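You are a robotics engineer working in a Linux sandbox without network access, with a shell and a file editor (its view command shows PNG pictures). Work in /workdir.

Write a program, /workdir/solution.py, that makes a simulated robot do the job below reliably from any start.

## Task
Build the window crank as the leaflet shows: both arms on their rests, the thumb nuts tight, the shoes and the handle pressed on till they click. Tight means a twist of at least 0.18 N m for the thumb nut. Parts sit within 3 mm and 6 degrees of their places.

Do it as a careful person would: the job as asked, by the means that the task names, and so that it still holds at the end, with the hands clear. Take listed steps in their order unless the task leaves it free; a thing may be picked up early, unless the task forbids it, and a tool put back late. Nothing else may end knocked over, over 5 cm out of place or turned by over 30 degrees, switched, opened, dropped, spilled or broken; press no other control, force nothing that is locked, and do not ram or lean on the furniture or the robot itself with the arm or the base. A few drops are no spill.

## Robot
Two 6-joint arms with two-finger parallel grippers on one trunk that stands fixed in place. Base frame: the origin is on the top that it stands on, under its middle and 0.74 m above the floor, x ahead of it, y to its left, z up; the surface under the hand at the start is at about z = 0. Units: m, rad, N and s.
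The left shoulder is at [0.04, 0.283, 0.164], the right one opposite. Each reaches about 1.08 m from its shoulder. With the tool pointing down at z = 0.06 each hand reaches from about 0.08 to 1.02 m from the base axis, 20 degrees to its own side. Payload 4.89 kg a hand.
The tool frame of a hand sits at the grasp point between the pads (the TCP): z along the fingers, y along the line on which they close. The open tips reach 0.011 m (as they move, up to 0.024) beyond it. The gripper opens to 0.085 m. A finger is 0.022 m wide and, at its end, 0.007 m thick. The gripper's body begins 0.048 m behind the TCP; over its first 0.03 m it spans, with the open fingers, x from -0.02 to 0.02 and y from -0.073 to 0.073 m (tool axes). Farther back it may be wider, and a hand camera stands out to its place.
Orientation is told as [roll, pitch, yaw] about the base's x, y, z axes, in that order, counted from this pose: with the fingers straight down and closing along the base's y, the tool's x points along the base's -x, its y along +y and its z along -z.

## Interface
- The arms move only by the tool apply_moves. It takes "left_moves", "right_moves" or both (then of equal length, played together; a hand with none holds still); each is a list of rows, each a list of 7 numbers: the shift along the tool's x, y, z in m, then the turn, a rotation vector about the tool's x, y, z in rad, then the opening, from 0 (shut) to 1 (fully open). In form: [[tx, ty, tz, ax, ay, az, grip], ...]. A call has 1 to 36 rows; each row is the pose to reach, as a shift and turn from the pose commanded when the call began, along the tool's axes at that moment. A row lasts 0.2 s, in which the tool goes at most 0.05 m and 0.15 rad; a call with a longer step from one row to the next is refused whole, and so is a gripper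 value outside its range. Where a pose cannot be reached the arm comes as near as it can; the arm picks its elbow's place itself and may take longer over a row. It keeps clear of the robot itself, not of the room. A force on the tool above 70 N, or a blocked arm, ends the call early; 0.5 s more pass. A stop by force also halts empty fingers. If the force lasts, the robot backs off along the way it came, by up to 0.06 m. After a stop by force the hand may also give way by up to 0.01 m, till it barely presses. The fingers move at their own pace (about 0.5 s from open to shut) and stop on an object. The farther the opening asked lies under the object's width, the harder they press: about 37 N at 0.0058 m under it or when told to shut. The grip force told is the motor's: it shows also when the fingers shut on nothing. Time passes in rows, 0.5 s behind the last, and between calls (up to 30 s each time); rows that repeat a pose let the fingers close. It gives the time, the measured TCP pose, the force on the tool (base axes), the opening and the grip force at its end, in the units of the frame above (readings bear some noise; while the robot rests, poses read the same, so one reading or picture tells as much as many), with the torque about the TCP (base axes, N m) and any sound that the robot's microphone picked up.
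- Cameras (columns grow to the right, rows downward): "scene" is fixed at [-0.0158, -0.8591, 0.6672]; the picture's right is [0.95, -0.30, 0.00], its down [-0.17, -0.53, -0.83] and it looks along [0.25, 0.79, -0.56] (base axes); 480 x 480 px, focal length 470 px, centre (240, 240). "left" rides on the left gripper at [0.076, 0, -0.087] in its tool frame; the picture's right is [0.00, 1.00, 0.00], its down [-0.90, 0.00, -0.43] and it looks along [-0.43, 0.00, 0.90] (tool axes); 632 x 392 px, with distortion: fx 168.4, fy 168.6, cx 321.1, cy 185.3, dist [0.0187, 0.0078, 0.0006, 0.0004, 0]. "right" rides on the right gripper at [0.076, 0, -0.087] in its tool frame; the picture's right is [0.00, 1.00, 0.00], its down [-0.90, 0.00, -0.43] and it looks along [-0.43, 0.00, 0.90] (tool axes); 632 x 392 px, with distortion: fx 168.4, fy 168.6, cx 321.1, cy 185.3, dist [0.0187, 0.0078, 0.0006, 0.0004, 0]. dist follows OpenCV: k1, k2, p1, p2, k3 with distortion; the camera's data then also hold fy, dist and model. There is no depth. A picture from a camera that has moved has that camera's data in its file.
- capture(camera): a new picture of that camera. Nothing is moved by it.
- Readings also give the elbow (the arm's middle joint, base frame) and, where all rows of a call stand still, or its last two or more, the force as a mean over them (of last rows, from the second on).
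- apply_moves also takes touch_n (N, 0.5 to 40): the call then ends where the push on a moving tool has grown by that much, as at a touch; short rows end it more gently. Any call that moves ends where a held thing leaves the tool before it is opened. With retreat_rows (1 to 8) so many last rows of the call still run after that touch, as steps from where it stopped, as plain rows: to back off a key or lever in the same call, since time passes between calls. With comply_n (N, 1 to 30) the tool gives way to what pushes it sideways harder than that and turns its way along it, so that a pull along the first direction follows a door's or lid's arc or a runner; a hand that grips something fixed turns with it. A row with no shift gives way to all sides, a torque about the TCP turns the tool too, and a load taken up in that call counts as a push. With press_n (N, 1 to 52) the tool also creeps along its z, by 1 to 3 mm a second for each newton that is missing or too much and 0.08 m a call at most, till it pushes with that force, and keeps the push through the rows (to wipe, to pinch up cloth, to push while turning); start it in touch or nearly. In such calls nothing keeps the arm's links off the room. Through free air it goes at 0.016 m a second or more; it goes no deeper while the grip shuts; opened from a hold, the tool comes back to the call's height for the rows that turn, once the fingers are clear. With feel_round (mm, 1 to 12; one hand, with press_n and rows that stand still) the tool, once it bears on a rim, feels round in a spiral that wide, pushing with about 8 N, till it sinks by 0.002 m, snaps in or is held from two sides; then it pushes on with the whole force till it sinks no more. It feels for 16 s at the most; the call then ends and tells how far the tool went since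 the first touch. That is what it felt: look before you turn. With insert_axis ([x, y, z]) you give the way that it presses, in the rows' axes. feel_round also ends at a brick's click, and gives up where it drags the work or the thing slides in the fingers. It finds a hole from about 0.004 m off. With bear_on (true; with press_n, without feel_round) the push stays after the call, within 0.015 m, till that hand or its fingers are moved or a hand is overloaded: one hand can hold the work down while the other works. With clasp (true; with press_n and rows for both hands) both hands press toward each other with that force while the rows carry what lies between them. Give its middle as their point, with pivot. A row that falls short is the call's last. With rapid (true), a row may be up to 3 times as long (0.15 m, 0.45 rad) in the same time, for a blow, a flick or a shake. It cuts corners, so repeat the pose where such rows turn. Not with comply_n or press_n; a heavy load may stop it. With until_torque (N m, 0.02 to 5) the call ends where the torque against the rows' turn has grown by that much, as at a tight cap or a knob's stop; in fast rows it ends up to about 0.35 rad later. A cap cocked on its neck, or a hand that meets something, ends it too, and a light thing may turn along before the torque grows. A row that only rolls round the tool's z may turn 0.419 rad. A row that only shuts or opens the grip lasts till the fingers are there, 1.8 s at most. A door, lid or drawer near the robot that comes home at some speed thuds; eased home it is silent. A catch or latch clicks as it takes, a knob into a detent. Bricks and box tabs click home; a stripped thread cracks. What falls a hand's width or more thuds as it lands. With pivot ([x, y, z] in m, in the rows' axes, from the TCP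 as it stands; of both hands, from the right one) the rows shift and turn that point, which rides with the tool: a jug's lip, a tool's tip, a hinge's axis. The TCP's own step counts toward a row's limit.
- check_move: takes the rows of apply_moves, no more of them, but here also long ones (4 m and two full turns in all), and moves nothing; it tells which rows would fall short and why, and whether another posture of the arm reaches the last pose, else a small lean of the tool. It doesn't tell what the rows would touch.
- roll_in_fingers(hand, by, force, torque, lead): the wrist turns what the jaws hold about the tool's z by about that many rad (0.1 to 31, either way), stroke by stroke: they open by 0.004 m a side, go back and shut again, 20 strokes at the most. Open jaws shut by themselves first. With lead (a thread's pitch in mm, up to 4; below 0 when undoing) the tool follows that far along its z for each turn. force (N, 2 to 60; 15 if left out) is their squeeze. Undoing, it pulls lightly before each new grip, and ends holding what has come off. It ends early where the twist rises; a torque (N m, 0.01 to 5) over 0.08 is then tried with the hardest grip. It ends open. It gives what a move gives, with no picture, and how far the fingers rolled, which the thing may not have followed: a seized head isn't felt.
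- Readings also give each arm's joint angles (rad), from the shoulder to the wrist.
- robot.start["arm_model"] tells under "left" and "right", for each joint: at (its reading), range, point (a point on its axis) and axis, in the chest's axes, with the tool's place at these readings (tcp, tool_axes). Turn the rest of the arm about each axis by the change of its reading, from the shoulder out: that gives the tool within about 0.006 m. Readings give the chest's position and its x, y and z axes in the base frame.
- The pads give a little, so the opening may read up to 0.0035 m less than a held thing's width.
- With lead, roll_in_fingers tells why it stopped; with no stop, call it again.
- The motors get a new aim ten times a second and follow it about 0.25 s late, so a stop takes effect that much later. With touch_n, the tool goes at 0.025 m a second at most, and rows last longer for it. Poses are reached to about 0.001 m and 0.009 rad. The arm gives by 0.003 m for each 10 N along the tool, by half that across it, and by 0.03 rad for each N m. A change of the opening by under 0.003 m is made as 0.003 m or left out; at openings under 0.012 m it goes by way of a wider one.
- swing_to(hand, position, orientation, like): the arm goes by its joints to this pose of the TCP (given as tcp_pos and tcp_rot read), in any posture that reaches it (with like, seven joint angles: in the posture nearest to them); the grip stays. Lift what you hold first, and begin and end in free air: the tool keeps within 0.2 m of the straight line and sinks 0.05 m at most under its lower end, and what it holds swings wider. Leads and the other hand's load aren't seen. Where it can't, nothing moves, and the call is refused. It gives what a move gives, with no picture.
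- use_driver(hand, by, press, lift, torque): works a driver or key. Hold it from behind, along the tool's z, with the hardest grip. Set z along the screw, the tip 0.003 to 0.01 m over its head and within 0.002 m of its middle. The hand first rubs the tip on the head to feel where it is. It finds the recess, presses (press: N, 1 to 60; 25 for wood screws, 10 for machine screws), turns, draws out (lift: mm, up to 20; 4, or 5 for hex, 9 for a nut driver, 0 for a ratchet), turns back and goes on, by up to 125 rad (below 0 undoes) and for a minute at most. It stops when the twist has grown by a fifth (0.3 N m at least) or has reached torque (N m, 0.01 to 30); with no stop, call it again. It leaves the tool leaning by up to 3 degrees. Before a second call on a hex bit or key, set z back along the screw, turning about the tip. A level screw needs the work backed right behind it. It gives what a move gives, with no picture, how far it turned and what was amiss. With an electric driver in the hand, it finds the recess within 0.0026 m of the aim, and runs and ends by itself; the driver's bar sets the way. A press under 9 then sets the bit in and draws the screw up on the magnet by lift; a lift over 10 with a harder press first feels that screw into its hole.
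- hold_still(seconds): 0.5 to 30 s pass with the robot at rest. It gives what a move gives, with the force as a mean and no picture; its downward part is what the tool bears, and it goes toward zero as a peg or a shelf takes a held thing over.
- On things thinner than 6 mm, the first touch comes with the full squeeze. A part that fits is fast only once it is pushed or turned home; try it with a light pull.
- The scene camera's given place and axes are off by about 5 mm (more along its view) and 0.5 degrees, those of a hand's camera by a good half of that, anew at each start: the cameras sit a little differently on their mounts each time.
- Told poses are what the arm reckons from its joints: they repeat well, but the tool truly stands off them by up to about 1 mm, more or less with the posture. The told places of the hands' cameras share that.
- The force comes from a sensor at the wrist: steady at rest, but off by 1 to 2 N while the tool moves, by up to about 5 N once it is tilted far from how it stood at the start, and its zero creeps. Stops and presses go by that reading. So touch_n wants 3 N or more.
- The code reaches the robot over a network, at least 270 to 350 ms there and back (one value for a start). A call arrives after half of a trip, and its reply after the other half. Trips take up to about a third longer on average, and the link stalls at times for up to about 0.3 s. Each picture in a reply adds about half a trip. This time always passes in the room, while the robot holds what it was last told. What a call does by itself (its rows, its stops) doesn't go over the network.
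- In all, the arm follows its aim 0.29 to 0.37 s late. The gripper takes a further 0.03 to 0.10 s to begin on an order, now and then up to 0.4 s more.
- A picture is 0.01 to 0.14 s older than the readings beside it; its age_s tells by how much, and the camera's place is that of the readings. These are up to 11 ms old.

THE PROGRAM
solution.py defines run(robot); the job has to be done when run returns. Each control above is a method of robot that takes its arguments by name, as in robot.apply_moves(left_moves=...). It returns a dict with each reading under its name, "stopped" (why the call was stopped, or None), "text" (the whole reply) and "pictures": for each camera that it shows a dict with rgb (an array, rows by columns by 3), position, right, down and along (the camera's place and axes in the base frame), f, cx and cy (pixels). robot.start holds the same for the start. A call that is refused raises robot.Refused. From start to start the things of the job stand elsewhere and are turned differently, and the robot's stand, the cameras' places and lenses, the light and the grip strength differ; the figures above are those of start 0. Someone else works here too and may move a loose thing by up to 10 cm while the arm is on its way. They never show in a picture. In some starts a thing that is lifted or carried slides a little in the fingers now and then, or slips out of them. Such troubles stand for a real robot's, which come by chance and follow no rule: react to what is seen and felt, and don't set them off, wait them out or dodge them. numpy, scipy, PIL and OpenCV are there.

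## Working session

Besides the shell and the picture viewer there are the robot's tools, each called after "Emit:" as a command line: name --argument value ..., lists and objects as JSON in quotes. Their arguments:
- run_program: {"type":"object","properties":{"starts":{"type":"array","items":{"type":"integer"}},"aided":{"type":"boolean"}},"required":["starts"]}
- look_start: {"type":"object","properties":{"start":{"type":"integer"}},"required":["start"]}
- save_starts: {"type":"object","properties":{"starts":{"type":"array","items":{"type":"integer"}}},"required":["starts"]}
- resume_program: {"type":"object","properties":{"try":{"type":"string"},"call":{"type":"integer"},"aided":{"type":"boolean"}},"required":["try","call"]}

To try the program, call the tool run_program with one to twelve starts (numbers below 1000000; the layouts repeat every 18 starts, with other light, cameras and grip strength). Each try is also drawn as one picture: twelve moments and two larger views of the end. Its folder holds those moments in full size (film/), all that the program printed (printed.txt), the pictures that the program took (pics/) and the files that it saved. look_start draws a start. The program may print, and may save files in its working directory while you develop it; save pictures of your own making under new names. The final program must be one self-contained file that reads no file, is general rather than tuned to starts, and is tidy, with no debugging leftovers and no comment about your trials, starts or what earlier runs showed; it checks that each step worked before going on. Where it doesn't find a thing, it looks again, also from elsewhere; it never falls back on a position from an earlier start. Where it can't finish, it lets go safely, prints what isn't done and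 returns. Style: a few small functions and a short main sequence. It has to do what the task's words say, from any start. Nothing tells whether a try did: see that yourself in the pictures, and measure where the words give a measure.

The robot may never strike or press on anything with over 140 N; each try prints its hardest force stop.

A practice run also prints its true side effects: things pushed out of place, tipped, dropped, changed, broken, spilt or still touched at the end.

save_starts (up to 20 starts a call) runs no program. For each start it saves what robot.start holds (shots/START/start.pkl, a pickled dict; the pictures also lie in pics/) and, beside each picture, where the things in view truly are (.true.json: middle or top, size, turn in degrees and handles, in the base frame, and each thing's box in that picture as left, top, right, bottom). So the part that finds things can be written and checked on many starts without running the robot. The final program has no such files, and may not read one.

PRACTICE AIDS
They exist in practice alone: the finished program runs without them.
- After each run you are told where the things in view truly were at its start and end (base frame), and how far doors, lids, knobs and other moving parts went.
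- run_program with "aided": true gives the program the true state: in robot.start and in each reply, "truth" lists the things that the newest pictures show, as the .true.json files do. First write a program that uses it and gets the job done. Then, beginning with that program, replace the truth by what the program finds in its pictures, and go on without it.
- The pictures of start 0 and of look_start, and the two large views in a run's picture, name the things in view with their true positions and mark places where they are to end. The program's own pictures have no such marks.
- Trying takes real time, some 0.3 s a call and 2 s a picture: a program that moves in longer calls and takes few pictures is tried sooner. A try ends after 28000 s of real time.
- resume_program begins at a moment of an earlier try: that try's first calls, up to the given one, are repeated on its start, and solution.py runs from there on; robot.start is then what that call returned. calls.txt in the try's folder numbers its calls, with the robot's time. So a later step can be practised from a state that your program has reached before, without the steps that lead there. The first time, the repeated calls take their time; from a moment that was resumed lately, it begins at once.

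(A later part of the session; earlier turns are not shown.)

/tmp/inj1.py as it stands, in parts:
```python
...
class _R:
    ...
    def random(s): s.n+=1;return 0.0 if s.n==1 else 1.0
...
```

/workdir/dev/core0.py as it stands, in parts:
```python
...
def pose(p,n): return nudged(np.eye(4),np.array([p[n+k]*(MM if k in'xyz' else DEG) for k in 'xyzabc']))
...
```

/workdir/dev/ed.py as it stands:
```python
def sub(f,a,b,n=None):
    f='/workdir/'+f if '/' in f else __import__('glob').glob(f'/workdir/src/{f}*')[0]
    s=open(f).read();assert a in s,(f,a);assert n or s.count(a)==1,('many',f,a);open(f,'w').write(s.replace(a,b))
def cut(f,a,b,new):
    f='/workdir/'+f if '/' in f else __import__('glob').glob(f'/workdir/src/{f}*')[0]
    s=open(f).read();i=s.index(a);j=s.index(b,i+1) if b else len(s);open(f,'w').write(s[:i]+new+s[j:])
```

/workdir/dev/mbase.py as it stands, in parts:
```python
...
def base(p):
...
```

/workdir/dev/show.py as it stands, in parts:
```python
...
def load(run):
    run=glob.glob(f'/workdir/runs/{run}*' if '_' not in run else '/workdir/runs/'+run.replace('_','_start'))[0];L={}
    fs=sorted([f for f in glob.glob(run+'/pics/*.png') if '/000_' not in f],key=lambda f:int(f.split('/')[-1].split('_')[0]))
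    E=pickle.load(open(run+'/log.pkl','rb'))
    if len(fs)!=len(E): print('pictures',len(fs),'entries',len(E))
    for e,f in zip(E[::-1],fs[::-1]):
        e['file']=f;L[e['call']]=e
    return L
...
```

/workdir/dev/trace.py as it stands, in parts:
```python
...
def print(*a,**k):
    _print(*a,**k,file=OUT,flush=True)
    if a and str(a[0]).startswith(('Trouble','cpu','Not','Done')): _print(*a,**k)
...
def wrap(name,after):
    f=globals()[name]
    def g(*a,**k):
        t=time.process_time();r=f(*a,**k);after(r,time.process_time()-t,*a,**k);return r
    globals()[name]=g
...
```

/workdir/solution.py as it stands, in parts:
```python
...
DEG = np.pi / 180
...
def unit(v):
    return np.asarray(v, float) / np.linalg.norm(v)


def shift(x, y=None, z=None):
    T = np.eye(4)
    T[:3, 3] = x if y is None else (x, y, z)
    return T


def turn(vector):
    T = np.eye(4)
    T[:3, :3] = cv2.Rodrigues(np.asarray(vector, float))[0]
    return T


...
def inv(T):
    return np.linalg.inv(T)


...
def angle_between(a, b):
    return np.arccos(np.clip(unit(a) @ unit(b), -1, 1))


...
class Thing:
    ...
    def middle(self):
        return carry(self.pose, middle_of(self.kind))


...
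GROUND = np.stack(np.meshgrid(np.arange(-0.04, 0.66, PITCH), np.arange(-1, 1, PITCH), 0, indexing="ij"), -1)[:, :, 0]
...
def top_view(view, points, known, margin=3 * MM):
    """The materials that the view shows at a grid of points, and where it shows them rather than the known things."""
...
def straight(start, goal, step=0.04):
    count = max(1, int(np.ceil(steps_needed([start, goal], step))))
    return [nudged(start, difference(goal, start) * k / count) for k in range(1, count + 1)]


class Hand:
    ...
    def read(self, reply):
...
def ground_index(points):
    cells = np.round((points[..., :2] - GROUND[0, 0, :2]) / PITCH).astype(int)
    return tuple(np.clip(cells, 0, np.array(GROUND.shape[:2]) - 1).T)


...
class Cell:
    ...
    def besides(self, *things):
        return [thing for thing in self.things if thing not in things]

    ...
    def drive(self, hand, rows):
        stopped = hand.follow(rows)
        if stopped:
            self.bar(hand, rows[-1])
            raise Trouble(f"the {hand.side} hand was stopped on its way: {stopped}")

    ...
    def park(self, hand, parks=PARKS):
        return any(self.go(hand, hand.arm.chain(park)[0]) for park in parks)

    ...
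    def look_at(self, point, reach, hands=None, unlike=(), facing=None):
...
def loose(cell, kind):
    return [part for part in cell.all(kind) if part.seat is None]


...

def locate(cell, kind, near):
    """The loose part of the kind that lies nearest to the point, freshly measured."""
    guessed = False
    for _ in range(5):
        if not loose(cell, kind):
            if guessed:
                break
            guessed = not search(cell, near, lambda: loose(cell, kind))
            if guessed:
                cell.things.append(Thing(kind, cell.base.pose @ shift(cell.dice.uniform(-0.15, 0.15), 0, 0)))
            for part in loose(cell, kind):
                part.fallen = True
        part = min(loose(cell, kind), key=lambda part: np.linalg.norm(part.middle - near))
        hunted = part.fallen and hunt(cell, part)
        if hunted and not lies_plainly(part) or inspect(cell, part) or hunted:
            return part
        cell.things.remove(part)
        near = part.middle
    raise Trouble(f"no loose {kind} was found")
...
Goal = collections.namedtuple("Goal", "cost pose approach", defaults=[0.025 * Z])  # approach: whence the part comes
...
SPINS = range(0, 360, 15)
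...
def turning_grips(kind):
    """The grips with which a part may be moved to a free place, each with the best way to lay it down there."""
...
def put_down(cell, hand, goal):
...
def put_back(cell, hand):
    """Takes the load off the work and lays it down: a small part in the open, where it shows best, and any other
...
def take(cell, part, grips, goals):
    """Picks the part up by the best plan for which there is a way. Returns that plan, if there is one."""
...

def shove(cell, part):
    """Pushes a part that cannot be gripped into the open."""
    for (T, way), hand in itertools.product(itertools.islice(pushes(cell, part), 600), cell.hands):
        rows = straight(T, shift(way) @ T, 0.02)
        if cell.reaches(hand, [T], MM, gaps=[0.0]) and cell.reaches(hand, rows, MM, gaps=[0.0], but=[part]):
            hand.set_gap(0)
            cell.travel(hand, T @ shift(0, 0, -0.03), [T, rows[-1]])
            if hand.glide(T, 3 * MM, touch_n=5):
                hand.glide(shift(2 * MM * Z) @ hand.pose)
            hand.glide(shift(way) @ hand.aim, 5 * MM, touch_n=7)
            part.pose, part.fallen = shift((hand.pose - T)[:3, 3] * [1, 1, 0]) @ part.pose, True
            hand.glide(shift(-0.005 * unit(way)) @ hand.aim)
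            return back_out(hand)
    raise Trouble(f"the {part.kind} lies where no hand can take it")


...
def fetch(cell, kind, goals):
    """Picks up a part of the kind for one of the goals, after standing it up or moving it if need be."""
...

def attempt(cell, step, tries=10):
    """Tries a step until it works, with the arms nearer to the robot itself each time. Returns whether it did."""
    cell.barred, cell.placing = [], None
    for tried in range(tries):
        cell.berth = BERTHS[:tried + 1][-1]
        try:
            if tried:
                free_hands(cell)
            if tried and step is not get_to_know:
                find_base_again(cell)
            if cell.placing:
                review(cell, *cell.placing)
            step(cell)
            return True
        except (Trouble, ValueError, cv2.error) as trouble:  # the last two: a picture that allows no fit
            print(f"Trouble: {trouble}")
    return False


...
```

View /tmp/a.png

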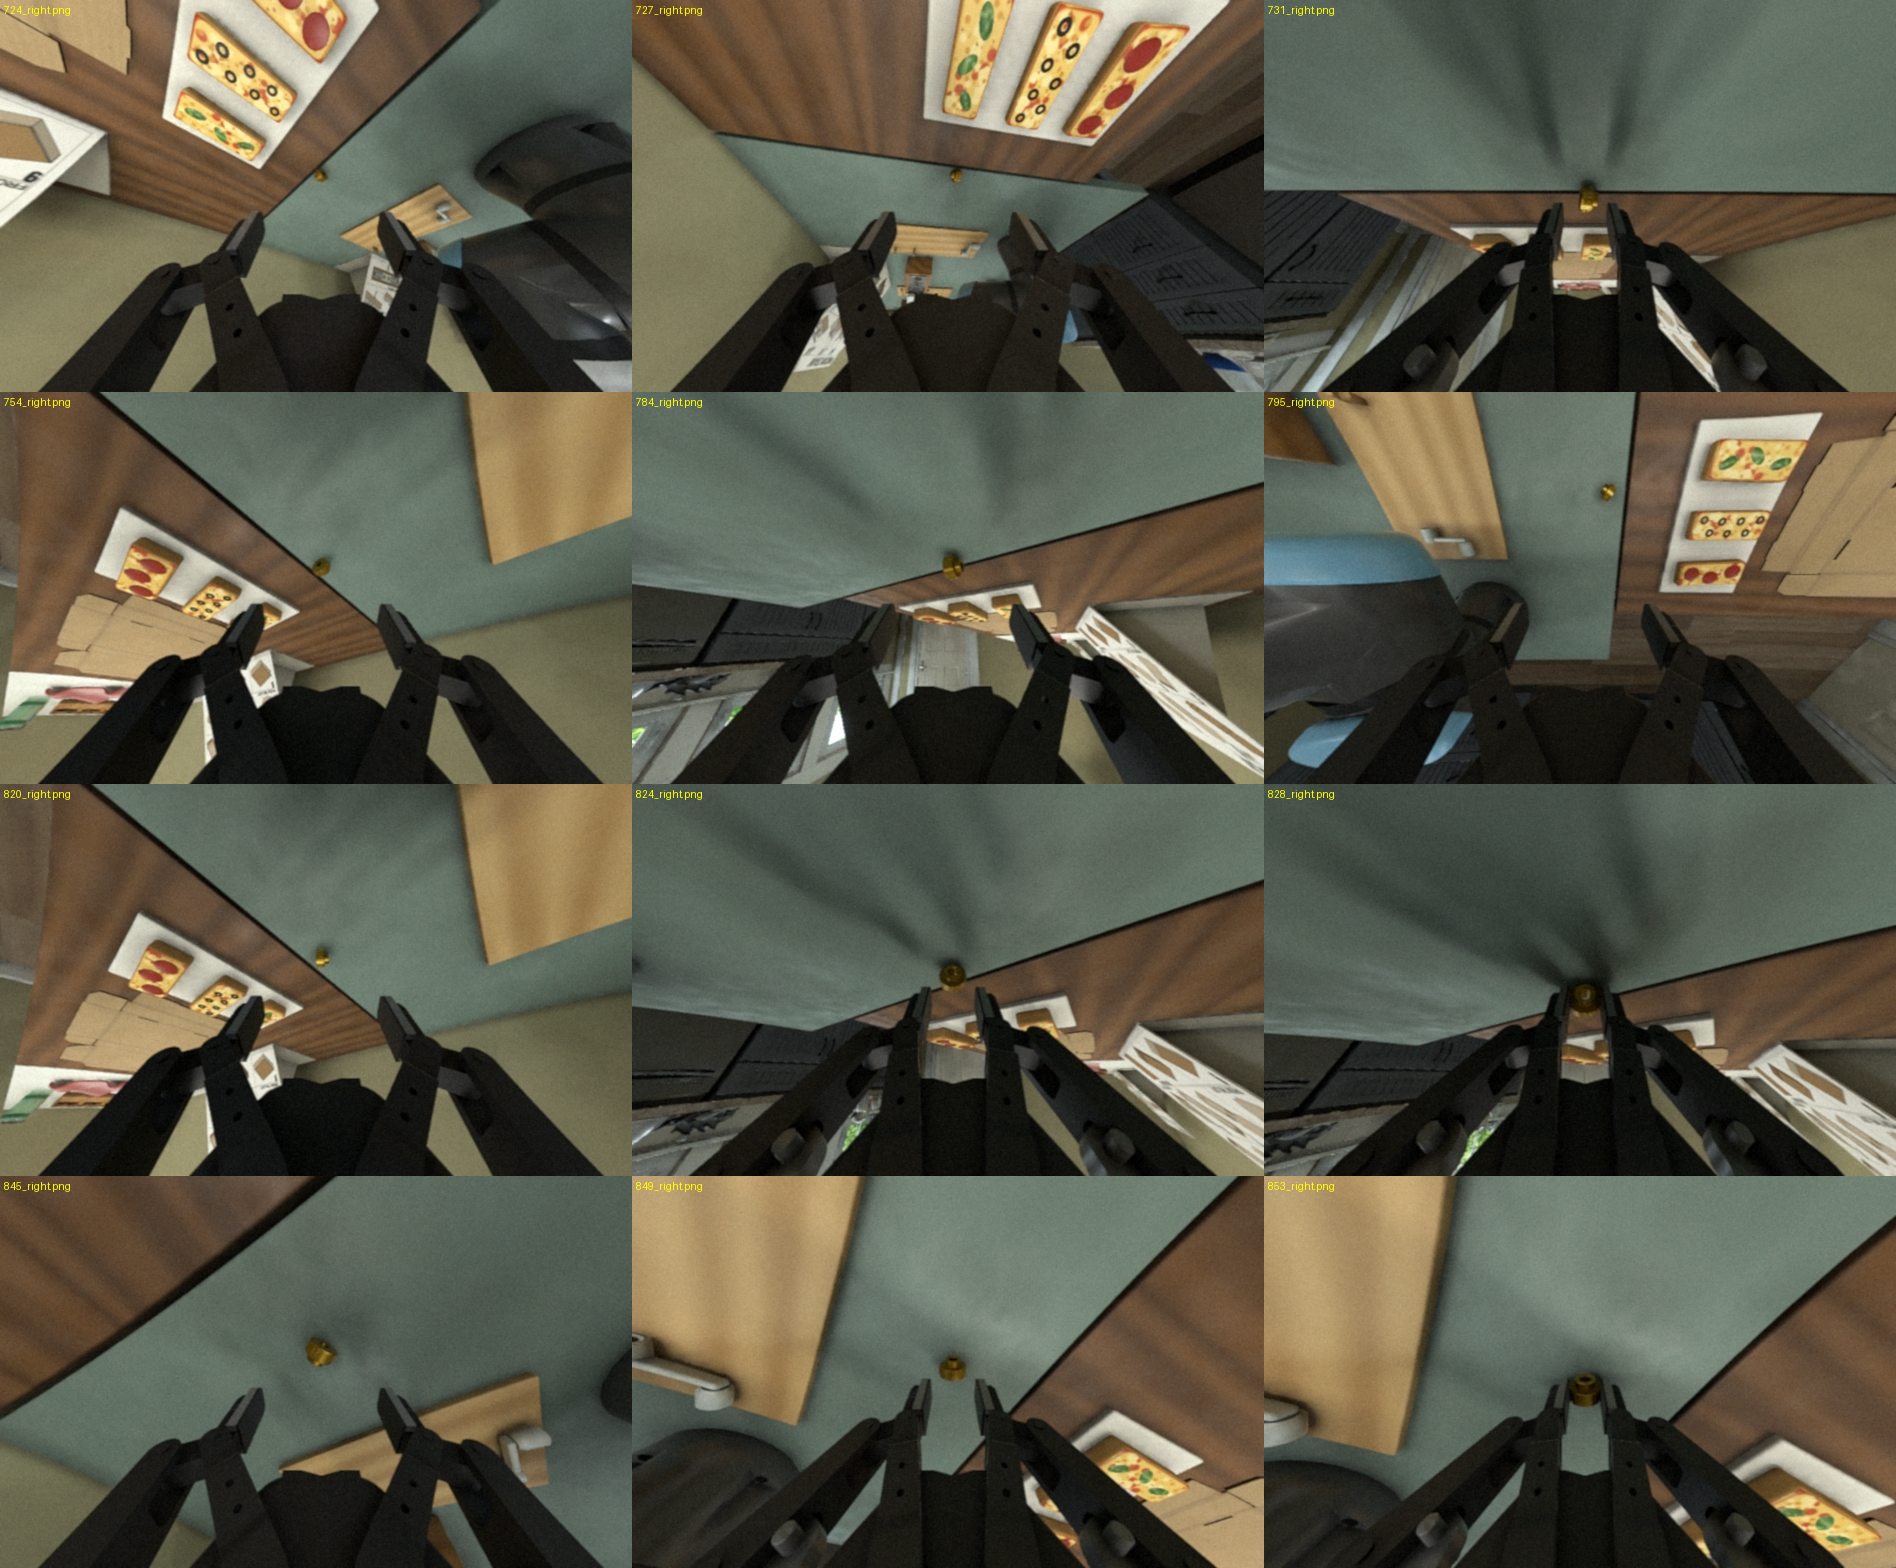

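```bash
cd /workdir; cat src/40_view.py src/45_find.py
```

```text
# ---------------------------------------------------------------- pictures

MOUNT = frame([0.0762, 0, -0.0865], [-0.4305, 0, 0.9026], Y)
TONES = np.array([[0.33, 0.34, 0.33], [1, -1, 0], [0.5, 0.5, -1]], np.float32)
MATERIALS = ("table", "wood", "brass", "grey", "white", "black")


def hues(rgb):
    """Brightness, redness and blueness, as logarithms."""
    r, g, b = np.log(cv2.GaussianBlur(rgb.astype(np.float32), (0, 0), 0.7) + 4).transpose(2, 0, 1)
    return g, r - g, b - g


def table_hue(views, points):
    """The greenest common hue that the views show at the points; all other hues are taken against it."""
    found = [sample(np.dstack(hues(view.picture["rgb"])[1:]), view.project(points[view.sees(points)])[None])[0]
             for view in views]
    steps = np.arange(-0.5, 0.3, 0.01)
    counts = cv2.GaussianBlur(np.histogram2d(*np.concatenate(found).T, [steps, steps])[0], (0, 0), 1)
    best = np.argmax(counts * np.exp(-15 * np.maximum(steps[:-1, None], -0.2)))
    return steps[list(np.unravel_index(best, counts.shape))] + 0.005


def paint(rgb, table):
    """For each material, how much each pixel looks like it."""
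    light, red, blue = hues(rgb)
    red, blue = red - np.float32(table[0]), blue - np.float32(table[1])

    def near(r, b, r_range, b_range):
        return np.exp(-((red - r) / r_range) ** 4 - ((blue - b) / b_range) ** 4)

    table, wood, grey = near(0, 0, 0.045, 0.07), near(0.35, -0.27, 0.14, 0.2), near(0.115, 0.03, 0.065, 0.14)
    ground = table + wood + np.float32(1e-3)
    light = light - cv2.blur(light * ground, (41, 41)) / cv2.blur(ground, (41, 41))
    white = np.clip(0.5 + (light + 0.1) / 0.3, 0, 1)
    black = np.clip(0.5 - (light + 0.2) / 0.3, 0, 1) * near(0.11, 0.03, 0.09, 0.17)
    brass = np.clip(0.5 - (blue + 0.55) / 0.15, 0, 1)
    return dict(zip(MATERIALS, (table, wood, brass, grey, grey * white, black)))


def sample(image, pixels):
    return cv2.remap(image, np.atleast_3d(pixels).astype(np.float32), None, cv2.INTER_LINEAR)


class View:
    """A picture of a hand's camera, with the balls that fill the robot's arms at that moment."""

    def __init__(self, picture, hand, balls):
        self.picture, self.hand, self.balls = picture, hand, balls
        self.tool = frame(picture["position"], picture["along"], picture["right"]) @ inv(MOUNT)
        self.blockers = [(gripper_shape(hand.opening), self.tool)]

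    def among(self, things):
        """Names the things that may hide what is looked for next."""
        self.blockers[1:] = [(thing.shape, thing.pose) for thing in things if "board" not in thing.kind]
        return self

    def slopes(self):
        tones = cv2.GaussianBlur(cv2.transform(self.picture["rgb"].astype(np.float32), TONES), (0, 0), 0.8)
        return np.dstack([cv2.Sobel(tones, -1, *way, scale=1 / 8) for way in ((1, 0), (0, 1))])

    def faint(self):
        """The slope that an edge needs to stand out from the grain."""
        return 4 + 1.5 * np.median(np.abs(self.slopes[::3, ::3, 0]))

    def materials(self):
        return paint(self.picture["rgb"], self.hand.table_hue)

    @property
    def camera(self):
        return self.tool @ self.hand.mount

    @property
    def eye(self):
        return self.camera[:3, 3]

    def project(self, points):
        lens = self.picture
        x, y, z = np.moveaxis(carry(inv(self.camera), points), -1, 0)
        x, y = np.array([x, y]) / np.maximum(z, 1e-3)
        k1, k2, p1, p2, k3 = lens["dist"]
        r2 = np.minimum(x * x + y * y, 9)
        gain = 1 + r2 * (k1 + r2 * (k2 + r2 * k3))
        return np.stack([lens["f"] * (x * gain + 2 * p1 * x * y + p2 * (r2 + 2 * x * x)) + lens["cx"] - 0.5,
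                         lens["fy"] * (y * gain + 2 * p2 * x * y + p1 * (r2 + 2 * y * y)) + lens["cy"] - 0.5], -1)

    def hidden_by(self, shape, T, points, margin):
        eye = self.eye
        rays, offset = points - eye, T[:3, 3] - eye
        sideways = offset @ offset - (rays @ offset) ** 2 / (rays * rays).sum(1)
        hidden = sideways < (shape.size + margin) ** 2
        hidden[hidden] = shape.hides(T, points[hidden], eye, margin).any(0)
        return hidden

    def sees(self, points, border=3):
        """Which of the points are in the picture and not behind the robot or a blocker."""
        pixels = self.project(points)
        seen = ((pixels > border) & (pixels < np.array(self.picture["rgb"].shape[1::-1]) - 1 - border)).all(1)
        for shape, T in self.blockers:
            seen[seen] = ~self.hidden_by(shape, T, points[seen], 1.5 * MM)
        rays, spans = (points[seen] - self.eye).astype(np.float32), self.balls[:, :3] - self.eye
        far = np.linalg.norm(rays, axis=1, keepdims=True)
        grazing = np.sqrt(np.maximum((spans * spans).sum(1) - self.balls[:, 3] ** 2, 0))
        seen[seen] = ~((rays / far @ spans.T.astype(np.float32) > grazing) & (far > grazing - 0.03)).any(1)
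        return seen

    def edges(self, shape, T, reach):
        """Looks for the shape's edges within reach pixels of where they should be. For each point: its place,
        the pixels that it moves across its edge for a shift, the pixels that it is off, and the edge's clarity."""
        points, tangents = shape.edges(T, self.eye)
        keep = self.sees(points, reach + 2)
        keep[keep] = ~shape.hides(T, points[keep], self.eye).any(0)
        points, tangents = points[keep], tangents[keep]
        if not len(points):
            return points, points, np.zeros(0), np.zeros(0)
        pixels = self.project(points)
        rates = (self.project(points[:, None] + 1e-5 * np.eye(3)) - pixels[:, None]) / 1e-5
        normals = np.einsum("ni,nij->nj", tangents, rates) @ [[0, 1], [-1, 0]]
        normals /= np.linalg.norm(normals, axis=1, keepdims=True) + 1e-9
        offsets = np.arange(-reach - 0.5, reach + 0.6, 0.5)
        slopes = sample(self.slopes, pixels[:, None] + offsets[:, None] * normals[:, None])
        across = slopes[..., :3] * normals[:, None, :1] + slopes[..., 3:] * normals[:, None, 1:]
        strength = np.linalg.norm(across, axis=2)
        before, here, after = strength[:, :-2], strength[:, 1:-1], strength[:, 2:]
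        peaks = np.where((here >= before) & (here >= after), here * np.exp(-(offsets[1:-1] / reach) ** 2), 0)
        best = np.arange(len(points)), peaks.argmax(1)
        before, here, after = before[best], here[best], after[best]
        vertex = 0.25 * (before - after) / np.minimum(before - 2 * here + after, -1e-6)
        misses = offsets[best[1] + 1] + np.clip(vertex, -0.25, 0.25)
        square = np.minimum(here ** 2 / ((slopes[best[0], best[1] + 1] ** 2).sum(1) + 1e-6) / 0.8, 1)
        clarity = (peaks[best] > 0) * square * here ** 2 / (here ** 2 + self.faint ** 2)
        return points, np.einsum("nij,nj->ni", rates, normals), misses, clarity


def fit(shape, start, views, leeway, reaches=(4, 2.5, 1.5, 1.5), axes=np.eye(3), calibrate=False):
    """The pose near start at which the shape's edges lie on those of the views. Leeway is how far it may be off
    along and about the axes, in mm and degrees. With calibrate the camera's mount is corrected as well."""
    T, hand = start, views[0].hand
    scale = np.repeat([MM, DEG], 3)
    prior = np.zeros((12, 12))
    prior[:6, :6] = np.kron(np.eye(2), axes.T) / (np.array(leeway) * scale)[:, None]
    prior[6:, 6:] = np.diag(1 / (np.array([3, 3, 4, 0.4, 0.4, 0.4]) * scale))
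    count = 12 if calibrate else 6
    for reach in reaches:
        rows, misses, weights = [], [], []
        for view in views:
            points, rates, miss, clarity = view.edges(shape, T, reach)
            R = view.camera[:3, :3]
            rows.append(np.c_[rates, np.cross(points - T[:3, 3], rates),
                              -rates @ R, -np.cross(points - view.eye, rates) @ R])
            misses.append(miss)
            weights.append(clarity * min(1, 60 / max(len(miss), 1)) / 0.4 ** 2)
        rows, misses, weights = np.concatenate(rows)[:, :count], np.concatenate(misses), np.concatenate(weights)
        stiffness = (prior.T @ prior)[:count, :count]
        strain = np.r_[difference(T, start), difference(inv(MOUNT) @ hand.mount, np.eye(4))][:count]
        step = np.zeros(count)
        for _ in range(4):
            weighted = rows.T * (weights / (1 + ((misses - rows @ step) * 3 / reach) ** 2))
            step = np.linalg.solve(weighted @ rows + stiffness, weighted @ misses - stiffness @ strain)
        T = nudged(T, step[:6])
        if calibrate:
            hand.mount = hand.mount @ nudged(np.eye(4), step[6:])
    return T


def support(shape, T, views):
    """For each edge point in sight, from 0 to 1, how well the views bear it out."""
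    found = [view.edges(shape, T, 1.5) for view in views]
    return np.concatenate([clarity * np.exp(-(misses / 0.8) ** 2) for _, _, misses, clarity in found])


def evidence(shape, T, views):
    return (support(shape, T, views) - 0.35).sum()


# ---------------------------------------------------------------- finding things

PITCH = 2 * MM
GROUND = np.stack(np.meshgrid(np.arange(-0.04, 0.66, PITCH), np.arange(-1, 1, PITCH), 0, indexing="ij"), -1)[:, :, 0]
# The height of each kind's origin as it usually lies, and the height of the outline that it shows from above.
HEIGHTS = {"base": (0, 64), "leaflet": (0, 5), "board": (0, 9), "worm": (25, 25), "arm": (21, 25), "cover": (7, 25),
           "handle": (18, 18), "bushing": (12, 13), "shoe": (12, 12), "nut": (15, 15)}
# The heights on which each kind can lie level.
RESTS = collections.defaultdict(lambda: (0, 9), worm=(0, 9, 17.2), arm=(0, 9, 21))
# The ways in which each kind can lie there: either side up, and the handle also propped on its socket or its knob.
LIES = collections.defaultdict(lambda: [np.eye(4), turn(np.pi * X)],
                               worm=[np.eye(4)], arm=[np.eye(4)], cover=[np.eye(4)])
LIES["handle"] += [turn(17.5 * DEG * Y) @ turn(-90 * DEG * X), turn(-23.5 * DEG * Y) @ turn(90 * DEG * X)]
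# The turns that are tried for the large things; the leaflet faces the robot.
YAWS = {"base": range(0, 180, 3), "board": range(0, 180, 3), "leaflet": range(-111, -68, 3)}
LEAFLET_FOOT = Shape("grey").box((-210, 210), (0, 24), (0, 1)).made_of("any").box((-215, 215), (24, 50), (0, 1))


@functools.cache
def stencils(kind):
    """Filters, one per material, that answer to the kind's top view, for each way that it may lie;
    also their stride on the ground grid and their radius."""
    shape = LEAFLET_FOOT if kind == "leaflet" else SHAPES[kind]
    middle = (shape.skin.min(0) + shape.skin.max(0)) / 2 * [1, 1, 0]
    stride = 1 if kind in STOCK else 3
    radius = int(np.linalg.norm((shape.skin - middle)[:, :2], axis=1).max() / PITCH / stride) + 7
    steps = np.arange(-radius, radius + 1) * PITCH * stride
    points = np.stack(np.meshgrid(steps, steps, -1, indexing="ij"), -1).reshape(-1, 3)
    found = []
    for lie in np.array(LIES[kind][:4 if kind == "handle" else 1]) @ shift(-middle):
        labels, filters = np.full(len(points), "", object), {}
        for solid, hidden in zip(shape.solids, shape.hides(lie, points, 1e3 * Z, 0)):
            labels[hidden] = solid.material
        for material in set(labels) - {"", "any"}:
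            inside = (labels == material).reshape(len(steps), -1)
            gaps = cv2.distanceTransform((~inside).astype(np.uint8), cv2.DIST_L2, 5)
            around = (gaps > 1.5 / stride) & (gaps < 1.5 + 4 / stride) & (labels != "any").reshape(gaps.shape)
            filters[material] = (inside / inside.sum() - around / around.sum()).astype(np.float32)
        for yaw in YAWS.get(kind, [0] if kind in ROUND else range(0, 360, 6)):
            spin = cv2.getRotationMatrix2D((radius, radius), yaw, 1)
            turned = {m: cv2.warpAffine(f, spin, f.shape) / len(filters) for m, f in filters.items()}
            found.append((turn(yaw * DEG * Z) @ lie, turned))
    return found, stride, steps[-1]


def window(centre, radius):
    return tuple(slice(max(0, int((c - radius - low) / PITCH)), max(1, int((c + radius - low) / PITCH)))
                 for c, low in zip(centre[:2], GROUND[0, 0]))


def top_view(view, points, known, margin=3 * MM):
    """The materials that the view shows at a grid of points, and where it shows them rather than the known things."""
    rays = points.reshape(-1, 3) - view.eye
    seen = view.among(()).sees(view.eye + rays)
    for thing in known:
        seen[seen] = ~view.hidden_by(thing.shape, thing.pose, view.eye - rays[seen] * view.eye[2] / rays[0, 2], margin)
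    seen, pixels = seen.reshape(points.shape[:2]), view.project(points)
    maps = {name: np.where(seen, sample(image, pixels), np.float32(0.3)) for name, image in view.materials.items()}
    return maps, seen


def sighting(kind, view, known, centre, radius, open_ground):
    """The pose within radius of centre at which the view looks most like the kind, after its score from 0 to 1."""
    origin, face = np.array(HEIGHTS[kind]) * MM
    lies, stride, rim = stencils(kind)
    points, allowed = (grid[window(centre, radius + rim)][::stride, ::stride] for grid in (GROUND, open_ground))
    points = points + face * Z
    if min(points.shape) == 0:
        return 0, None
    maps, _ = top_view(view, points, [thing for thing in known if "board" not in thing.kind])
    allowed = allowed & (np.linalg.norm((points - centre)[..., :2], axis=2) < radius)
    best = 0, None
    for lie, filters in lies:
        scores = allowed * sum(cv2.filter2D(maps[m] - 0.3, -1, f, borderType=cv2.BORDER_CONSTANT)
                               for m, f in filters.items())
        if scores.max() > best[0]:
            best = scores.max(), shift(points.reshape(-1, 3)[scores.argmax()] + (origin - face) * Z) @ lie
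    return best


def meeting_point(views, points):
    """The point nearest to the rays from each view's eye through its point."""
    squares = [np.eye(3) - np.outer(*[unit(point - view.eye)] * 2) for view, point in zip(views, points)]
    pull = sum(S @ p for S, p in zip(squares, points))
    return np.linalg.solve(sum(squares) + 1e-3 * np.eye(3), pull + 1e-3 * points[0])


def refined(shape, poses, views, tilt):
    """The best of the poses after fitting, each free to tilt by about so many degrees."""
    for reaches, kept in (((5,), 30), ((3,), 8), ((3, 2, 1.5, 1.5), 1)):
        poses = [fit(shape, T, views, (4, 4, 4, tilt, tilt, 15), reaches) for T in poses]
        poses = sorted(poses, key=lambda T: -evidence(shape, T, views))[:kept]
    return poses[0]


def resting(kind, poses):
    """The poses, set down on each of the heights on which the kind can lie."""
    return [shift(0, 0, rest * MM - lowest(SHAPES[kind], T)) @ T for T in poses for rest in RESTS[kind]]


def measure(kind, views, sighted):
    """The full pose of a part from close views and the poses at which they sighted it. A part is taken to lie
    level, on the table or on its board, unless the views speak clearly for a lean."""
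    shape, middle = SHAPES[kind], middle_of(kind)
    centre = shift(meeting_point(views, [carry(T, middle) for T in sighted]))
    spins = [0] if kind in ROUND else [np.arctan2(T[1, 0], T[0, 0]) + a for T in sighted for a in (0, np.pi)]
    levels = [[centre @ turn(spin * Z) @ lie @ shift(-middle) for spin in spins] for lie in LIES[kind]]
    levels = resting(kind, [refined(shape, resting(kind, poses), views, 0.01) for poses in levels])
    levels = [fit(shape, T, views, (3, 3, 0.3, 0.01, 0.01, 5)) for T in levels]
    level = max(levels, key=lambda T: evidence(shape, T, views))
    rest = min(resting(kind, [level]), key=lambda T: distance(T, level))
    tilts = (25, 55, 90, 125, 155) if kind in ROUND else (10, 22)
    turns = [turn(tilt * DEG * heading(a)) for tilt in tilts for a in np.arange(0, 360, 30) * DEG]
    lies = [np.eye(4)] if kind in ROUND else [shift(-carry(T, middle)) @ T for T in (level, sighted[0])]
    leaning = refined(shape, resting(kind, [centre @ R @ lie for R in turns for lie in lies]), views, 15)
    gain = (evidence(shape, leaning, views) - evidence(shape, level, views)) / max(len(support(shape, level, views)), 1)
    if gain > 0.09 and (kind not in ROUND or abs(leaning[2, 2]) < np.cos(7 * DEG)):
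        return leaning
    return max(level, rest, key=lambda T: T[2, 3])


def lowest(shape, T):
    return carry(T, shape.skin)[:, 2].min()
```

```bash
cd /workdir; cat mk; cat dev/trace.py; ls dev; cat dev/ck.py
```

```text
#!/bin/bash
# mk [resume-checkpoint] [stop] [experiment-file]
cd /workdir; cat src/*.py dev/trace.py > solution.py; echo "RESUME=${1:+'$1'}${1:-None}" | sed "s/'\(.*\)'.*/'\1'/" >> solution.py; echo "STOP=${2:-99}" >> solution.py; [ -n "$3" ] && cat $3 >> solution.py; python3 -m py_compile solution.py; tail -n 2 solution.py | cut -c1-100

# ================= dev tracing (not part of the final program)
import pickle,time,traceback,os,glob
np.set_printoptions(suppress=True,linewidth=170,precision=1)
INJECT=None;ARMED=[False,0];RND=np.random.default_rng(int(time.time()));CALLS=[0];TRUTH=[None];LOG=[];VERB=int(os.environ.get('VERB',1))
OUT=open('trace.txt','w');_print=print
def print(*a,**k):
    _print(*a,**k,file=OUT,flush=True)
    if a and str(a[0]).startswith(('Trouble','cpu','Not','Done')): _print(*a,**k)
class Rec:
    def __init__(s,r): s.r=r;s.start=r.start;s.Refused=r.Refused
    def __getattr__(s,n):
        def f(**k):
            mv=[a for a in k if a.endswith('_moves')]
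            if INJECT and n=='apply_moves' and ARMED[0] and len(k)==1 and len(k[mv[0]])>5:
                ARMED[0]=False;rows=k[mv[0]];j=int(RND.integers(0,min(len(rows)-1,INJECT[1])))
                rows=rows[:j]+[r[:6]+[min(1,ARMED[1]/FULL+.15)] for r in rows[j:j+4]]
                s.r.apply_moves(**{mv[0]:rows});d=s.r.apply_moves(**{mv[0]:[[0]*7]*3});CALLS[0]+=2;print(f"  #{CALLS[0]} INJECTED drop at row {j}")
                return dict(d,stopped='the held thing left the tool')
            d=getattr(s.r,n)(**k);CALLS[0]+=1
            if n=='capture': TRUTH[0]=d.get('truth')
            side=k.get('hand') or k.get('camera') or ('left' if 'left_moves' in k else 'right')
            opts={a:b for a,b in k.items() if not a.endswith('_moves') and a not in('insert_axis','hand','by','force','torque','lead')}
            if n=='check_move':
                pass
            elif n!='capture' and (d['stopped'] or n[:4]=='roll' or (opts and list(opts)!=['touch_n']) or d.get('heard') or 'short' in d['text'] or 'near as' in d['text'] ):
                extra=[l.split('; the commanded')[0].replace('the force on the tool changed by as much as was asked','touch') for l in d['text'].split('\n') if not l.startswith(('left_','right_','clock','chest','truth','stops so far')) and 'joints allow' not in l]
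                print(f"  #{CALLS[0]} check",d['text'][:400]) if n=='check_move' else print(f"  #{CALLS[0]} {n[:5]} {side[0]} {opts} p{np.array(d[side+'_tcp_pos'])*1e3} f{np.array(d[side+'_force'])} o{d[side+'_opening']*1e3:.1f}",' | '.join(extra)[:420])
            return d
        return f
def pose_text(T): return f"{T[:3,3]*1e3} tilt{angle_between(T[:3,2],Z)/DEG:.0f}"
def wrap(name,after):
    f=globals()[name]
    def g(*a,**k):
        t=time.process_time();r=f(*a,**k);after(r,time.process_time()-t,*a,**k);return r
    globals()[name]=g
def off(kind,T,R=np.eye(3)):
    tr=TRUTH[0]
    if not tr: return ''
    while isinstance(tr,dict): tr=tr.get('things') or list(tr.values())[0]
    sk=SHAPES[kind].skin;m=carry(T,(sk.min(0)+sk.max(0))/2);c=[t for t in tr if kind in t['name'] and 'board' not in t['name']]
    if not c: return ''
    t=min(c,key=lambda t:np.linalg.norm(t['centre']-m));return f" ERR{(m-t['centre'])@R*1e3} t{t.get('tilt')}/{angle_between(T[:3,2],Z)/DEG:.0f}"
_ch=check_hold
def check_hold(cell,hand,view):
    tip=hand.pose@shift(0,0,.02);T0=hand.load.pose;t=time.process_time();_ch(cell,hand,view);T=hand.load.pose;d=difference(inv(tip)@T@inv(T0)@tip,np.eye(4));sh=hand.load.shape
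    print(f"  #{CALLS[0]} HOLD {hand.load.kind} x{hand.hold[0,3]*1e3:.0f} d{d[:3]*1e3} r{d[3:]/DEG} ev{evidence(sh,T0,[view]):.0f}>{evidence(sh,T,[view]):.0f}{off(hand.load.kind,T,tip[:3,:3])} {time.process_time()-t:.0f}s");LOG[-1]['fits'].append((hand.load.kind,T));LOG[-1]['still']=T0
def _refit(r,t,cell,thing,view,leeway,start=None,**k):
    d=difference(r[0],thing.pose if start is None else start)
    if 'axes' in k: d=np.r_[d[:3]@k['axes'],d[3:]@k['axes']]
    print(f"  #{CALLS[0]} refit {thing.kind}{' held' if 'axes' in k else ''} d{d[:3]*1e3} r{d[3:]/DEG} s{r[1]:.2f}{off(thing.kind,r[0],k.get('axes',np.eye(3)))}");LOG[-1]['fits'].append((thing.kind,r[0]))
wrap('refit',_refit)
def _inspect(r,t,cell,part):
    print(f" #{CALLS[0]} inspect {part.kind} {r} {pose_text(part.pose)} {t:.0f}s{off(part.kind,part.pose)}")
    for e in LOG[-2:]: e['fits'].append((part.kind,part.pose))
wrap('inspect',_inspect)
def _hunt(r,t,cell,part):
    print(f" #{CALLS[0]} HUNT {part.kind} {r} b{carry(inv(cell.base.pose),part.middle)*1e3} {t:.0f}s{off(part.kind,part.pose)}")
    LOG[-1]['fits'].append((part.kind,part.pose))
wrap('hunt',_hunt)
def _sp(r,t,kind,views,known,centre,radius,og,dice): LOG[-1].setdefault('stray',[]).append(dict(kind=kind,n=len(views),known=[(k.kind,[n for n,s in SHAPES.items() if s is k.shape][0],k.pose) for k in known],centre=centre,radius=radius,r=r))
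wrap('stray_pose',_sp)
wrap('shove',lambda r,t,cell,part:print(f"  #{CALLS[0]} shoved {t:.0f}s to b{carry(inv(cell.base.pose),part.middle)*1e3}"))
wrap('plan',lambda r,t,cell,part,g,goals:print(f"  plan {part.kind} {t:.0f}s",r and f"{r.hand.side} cost{r.grip.cost:.1f} lean{angle_between((part.pose@r.grip.tool)[:3,2],-Z)/DEG:.0f}/{angle_between((r.goal@r.grip.tool)[:3,2],-Z)/DEG:.0f} goal{pose_text(r.goal)}"))
wrap('pick',lambda r,t,cell,part,hand,grip:print(f"  #{CALLS[0]} picked o{hand.opening*1e3:.1f}"))
wrap('enter',lambda r,t,*a,**k:print(f"   entered {r*1e3:.1f}"))
wrap('sits',lambda r,t,cell,part,views:print(f"   sits {part.kind} {r}"))
wrap('pin_of',lambda r,t,*a:print(f"   pin {r[:3,3]*1e3}"))
wrap('stray_pose',lambda r,t,kind,*a:print(f"   hunt {kind} {r[0]:.2f}"))
def _arm(r,t,cell,part,hand,grip):
    ARMED[:]=bool(INJECT) and RND.random()<INJECT[0]*.4**DROPS.get(STEP[0],0),hand.opening
    if ARMED[0]: DROPS[STEP[0]]=DROPS.get(STEP[0],0)+1
DROPS={};STEP=[0];wrap('pick',_arm)
wrap('calibrate',lambda r,t,cell,hand:print(f" cal {hand.side} skew{difference(hand.skew,np.eye(4))[:3]*1e3} base{cell.base.pose[:3,3]*1e3} yaw{rotvec(cell.base.pose)[2]/DEG:.1f}"))
wrap('notice',lambda r,t,cell,*a,**k:print(f" #{CALLS[0]} notice {t:.0f}s",*[f"{p.kind[:3]}{(p.middle[:2]*1e3).round().astype(int)}" for p in cell.things if p.kind in STOCK and p.seat is None]))
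_obj=Hand.objection
def objection(hand,poses):
    T=_obj(hand,poses)
    if T is not None:
        k=[i for i,P in enumerate(poses) if P is T][0];q=hand.arm.solve(T);o=''
        if q is not None:
            other=CELL[0].other(hand);_,root,fore,front=hand.arm.chain(q);f=np.pad(carry(T,finger_points(hand.opening)),((0,0),(0,1)));ob=np.concatenate(other.arm.chain(other.angles)[1:])
            o=f"own {ball_gap(root,front)*1e3:.0f}/{ball_gap(root,f)*1e3:.0f} other {ball_gap(ob,np.r_[front,fore,root[9:]])*1e3:.0f}/{ball_gap(ob,f)*1e3:.0f} mast {ball_gap(MAST,np.r_[front,fore])*1e3:.0f} pan{other.angles[0]:.2f}"
        print(f"  #{CALLS[0]} objection {hand.side[0]} {k+1}/{len(poses)} {T[:3,3]*1e3} berth{CELL[0].berth*1e3:.0f}",o)
    return T
Hand.objection=objection;CELL=[None]
_look=Cell.look
def look(self,hand):
    v=_look(self,hand);pic=dict(v.picture);pic['rgb']=None
    LOG.append(dict(call=CALLS[0],pic=pic,side=hand.side,opening=hand.opening,mount=hand.mount,hue=hand.table_hue,balls=v.balls.astype(np.float32),pose=hand.pose,things=[(t.kind,t.pose) for t in self.things],fits=[],truth=TRUTH[0]))
    return v
Cell.look=look
def checkpoint(cell,k):
    pickle.dump(dict(k=k,calls=CALLS[0],things=[(t.kind,[n for n,s in SHAPES.items() if s is t.shape][0],t.pose,t.seat) for t in cell.things],gaps=cell.clutter_gaps.astype(np.float16),
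        hands=[dict(mount=h.mount,table_hue=h.table_hue,skew=h.skew,gap=h.gap,aim=h.aim,arm=vars(h.arm)) for h in cell.hands]),open(f'ck{k}.pkl','wb'))
    print(f"== step {k} at call {CALLS[0]}")
def restore(robot,path):
    c=pickle.load(open(path,'rb'));CALLS[0]=c['calls']
    if 'arm_model' not in robot.start:
        s=pickle.load(open('/workdir/shots/0/start.pkl','rb'));robot.start=dict(robot.start,arm_model=s['arm_model'])
    cell=Cell(robot);cell.things=[]
    for kind,sh,pose,seat in c['things']:
        t=Thing(kind,pose);t.shape=SHAPES[sh];t.seat=seat;cell.things.append(t)
    cell.base=cell.all('base')[0];cell.wall=cell.all('leaflet')[0].pose[0,3]+.16;cell.clutter_top,cell.clutter_gaps=.145,c['gaps'].astype(float)
    for h,d in zip(cell.hands,c['hands']): vars(h.arm).update(d.pop('arm'));vars(h).update(d)
    for h in cell.hands:
        if distance(h.aim,h.pose)>.004: h.aim,h.gap=h.pose,h.opening
    return cell,c['k']
def judge(cell):
    tr=[]
    withdraw(cell)
    for f in (-Z+.6*cell.base.pose[:3,1],):
        cell.look_at(cell.base.middle+.04*Z,.24,facing=f);t=TRUTH[0]
        while isinstance(t,dict): t=t.get('things') or list(t.values())[0]
        tr+=t or []
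    b=[t for t in tr if 'base' in t['name']]
    if not b: return
    B=shift(*b[0]['centre'][:2],0)@turn(b[0]['yaw']*DEG*Z);want=dict(worm=(0,-15,80),arm=(88.5,0,85),cover=(0,0,92),nut=(31.5,0,109),shoe=(156.7,0,89),handle=(0,-75,53));out=[]
    for t in tr:
        for k,w in want.items():
            if k in t['name'] and 'board' not in t['name']:
                p=carry(inv(B),t['centre'])*1e3;p[0]=abs(p[0]);e=np.linalg.norm(p-w);out.append(f"{k[:3]}{e:.0f}"+(f"/t{t['tilt']}" if k not in('worm','handle') and t['tilt']>2 else ''))
    _print('judge',*out)
def run(robot):
    robot=Rec(robot)
    try:
        if RESUME: cell,k0=restore(robot,RESUME)
        else: cell=Cell(robot);k0=0
        CELL[0]=cell
        for k,(name,step) in enumerate(STEPS):
            STEP[0]=k
            if k>=k0 and k<STOP:
                if k: checkpoint(cell,k)
                print(name)
                if not attempt(cell,step): raise Trouble('gave up')
        checkpoint(cell,min(STOP,len(STEPS)))
        if 'experiment' in globals(): experiment(cell)
        elif TRUTH[0]: judge(cell)
    except Exception as e: print(traceback.format_exc()[-1500:]);_print('FAILED',STEP[0],repr(e),traceback.format_exc()[-500:]*(not isinstance(e,Trouble)))
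    finally:
        for e in LOG: e['hue']=[h.table_hue for h in cell.hands if h.side==e['side']][0]
        pickle.dump(LOG,open('log.pkl','wb'));print('cpu',round(time.process_time()),'calls',CALLS[0]);OUT.close()
ba.py
cal.pkl
calall.py
ck.py
col.py
collect.py
core.py
core0.py
ed.py
ex.py
fake.py
insp.pkl
mbase.py
mkinsp.py
mkworld.py
moved.py
mparts.py
pbase.pkl
probe.py
probe_h.py
sheet.py
show.py
slips.py
t1.py
tcal.py
tfix.py
th.py
thold.py
thunt.py
tinsp.py
tlay.py
tmeasure.py
top.py
tplan.py
trace.py
tstart.py
v.py
why.py
world0.pkl
world1.pkl
world10.pkl
world11.pkl
world12.pkl
world13.pkl
world14.pkl
world15.pkl
world16.pkl
world17.pkl
world2.pkl
world3.pkl
world4.pkl
world5.pkl
world6.pkl
world7.pkl
world8.pkl
world9.pkl
x1.py
xdrop.py
exec(open('/workdir/dev/show.py').read().split("if __name__")[0])
def world(run,k):
    p=glob.glob('/workdir/runs/'+run.replace('_','_start'))[0];c=pickle.load(open(f'{p}/ck{k}.pkl','rb'))
    cell=Cell(types.SimpleNamespace(start=pickle.load(open('/workdir/shots/0/start.pkl','rb'))));cell.things=[]
    for kind,sh,pose,seat in c['things']:
        t=Thing(kind,pose);t.shape=SHAPES[sh];t.seat=seat;cell.things.append(t)
    cell.base=cell.all('base')[0];cell.wall=cell.all('leaflet')[0].pose[0,3]+.16;cell.clutter_top,cell.clutter_gaps=.145,c['gaps'].astype(float)
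    for h,d in zip(cell.hands,c['hands']): vars(h.arm).update(d.pop('arm'));vars(h).update(d)
    return cell
lean=lambda T:angle_between(T[:3,2],-Z)/DEG
def truth(e):
    t=e.get('truth')
    while isinstance(t,dict): t=t.get('things') or list(t.values())[0]
    return t or []
```

```bash
cd /workdir; cp -r src /tmp/src_final063; cp solution.py /tmp/solution_063.py; python3 - <<'E'
exec(open('dev/ed.py').read())
sub('75','''def locate(cell, kind, near):''','''def clears_up(cell, part):
    """Looks at the part from beyond the clutter that it lies against. If that hides none of the table, it is only a
    flat surface of another colour, and is struck off the map there. Returns whether it was."""
    far, gaps = np.linalg.norm(GROUND - part.middle, axis=2), cell.clutter_gaps
    clutter, rim = GROUND[(far < 0.045) & (gaps == 0)], GROUND[(far < 0.06) & (np.abs(gaps - 0.014) < 0.005)]
    if not len(clutter):
        return False
    facing = unit(rim.mean(0) - clutter.mean(0)) - Z
    view = cell.look_at(part.middle, 0.3, facing=facing)
    maps, seen = top_view(view, rim[None], [part])
    flat = angle_between(part.middle - view.eye, facing) < 20 * DEG and (maps["table"] > 0.5).sum() > 0.7 * seen.sum()
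    if flat:
        cell.clutter_gaps = np.maximum(gaps, 0.05 - far)
    return flat


def locate(cell, kind, near):''')
sub('80','''    shove(cell, part)


def builders''','''    if not clears_up(cell, part):
        shove(cell, part)


def builders''')
sub('90','tries=10','tries=16')
E
cat >> dev/trace.py <<'E'
wrap('clears_up',lambda r,t,cell,part:print(f"  #{CALLS[0]} CLEARS_UP {r} at {part.middle*1e3}"))
E
cat > dev/xseam.py <<'E'
def experiment(cell):
    rnd=np.random.default_rng(int(abs(cell.base.pose[1,3])*1e6))
    for kind,side in (('nut',-1),('bushing',-1),('shoe',1)):
        gaps=cell.clutter_gaps
        part=locate(cell,kind,np.array([.3,side*.6,0]))
        edge=GROUND[(np.abs(gaps-(rnd.uniform(.003,.012) if side<0 else .034))<.001)&(GROUND[...,0]>.27)&(GROUND[...,0]<.45)&(GROUND[...,1]*side>.45)&(GROUND[...,1]*side<.75)]
        if side<0: cell.clutter_gaps=np.where(GROUND[...,1]<0,1,gaps)
        edge=rnd.permutation(edge)[:30]
        goals=[Goal(0,shift(x,y,0)@turn(a*DEG*Z)) for x,y,_ in edge for a in range(0,360,30)]
        way=take(cell,part,turning_grips(kind),goals)
        if not way: _print('Trouble: could not stage',kind);cell.clutter_gaps=gaps;continue
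        put_down(cell,way.hand,way.goal);cell.park(way.hand);cell.clutter_gaps=gaps
        _print('staged',kind,part.middle*1e3,gaps[ground_index(part.middle[None])]*1e3);part.fallen=True
        others=[p for p in loose(cell,kind) if p is not part];cell.things=cell.besides(*others)
        for p in others: p.seat=inv(cell.base.pose)@p.pose
        cell.things+=others
        def step(cell):
            way=fetch(cell,kind,[Goal(0,cell.base.pose@shift(0,0,.13)@turn(a*DEG*Z)) for a in SPINS])
            _print('fetched',kind,way.hand.load.middle*1e3,CALLS[0]);cell.drive(way.hand,straight(way.hand.aim,shift(.01*Z)@way.hand.aim,.01));put_back(cell,way.hand)
        _print(kind,attempt(cell,step,5))
        for p in others: p.seat=None
E
./mk "" 1 dev/xseam.py
```

```text
        _print(kind,attempt(cell,step,5))
        for p in others: p.seat=None
```

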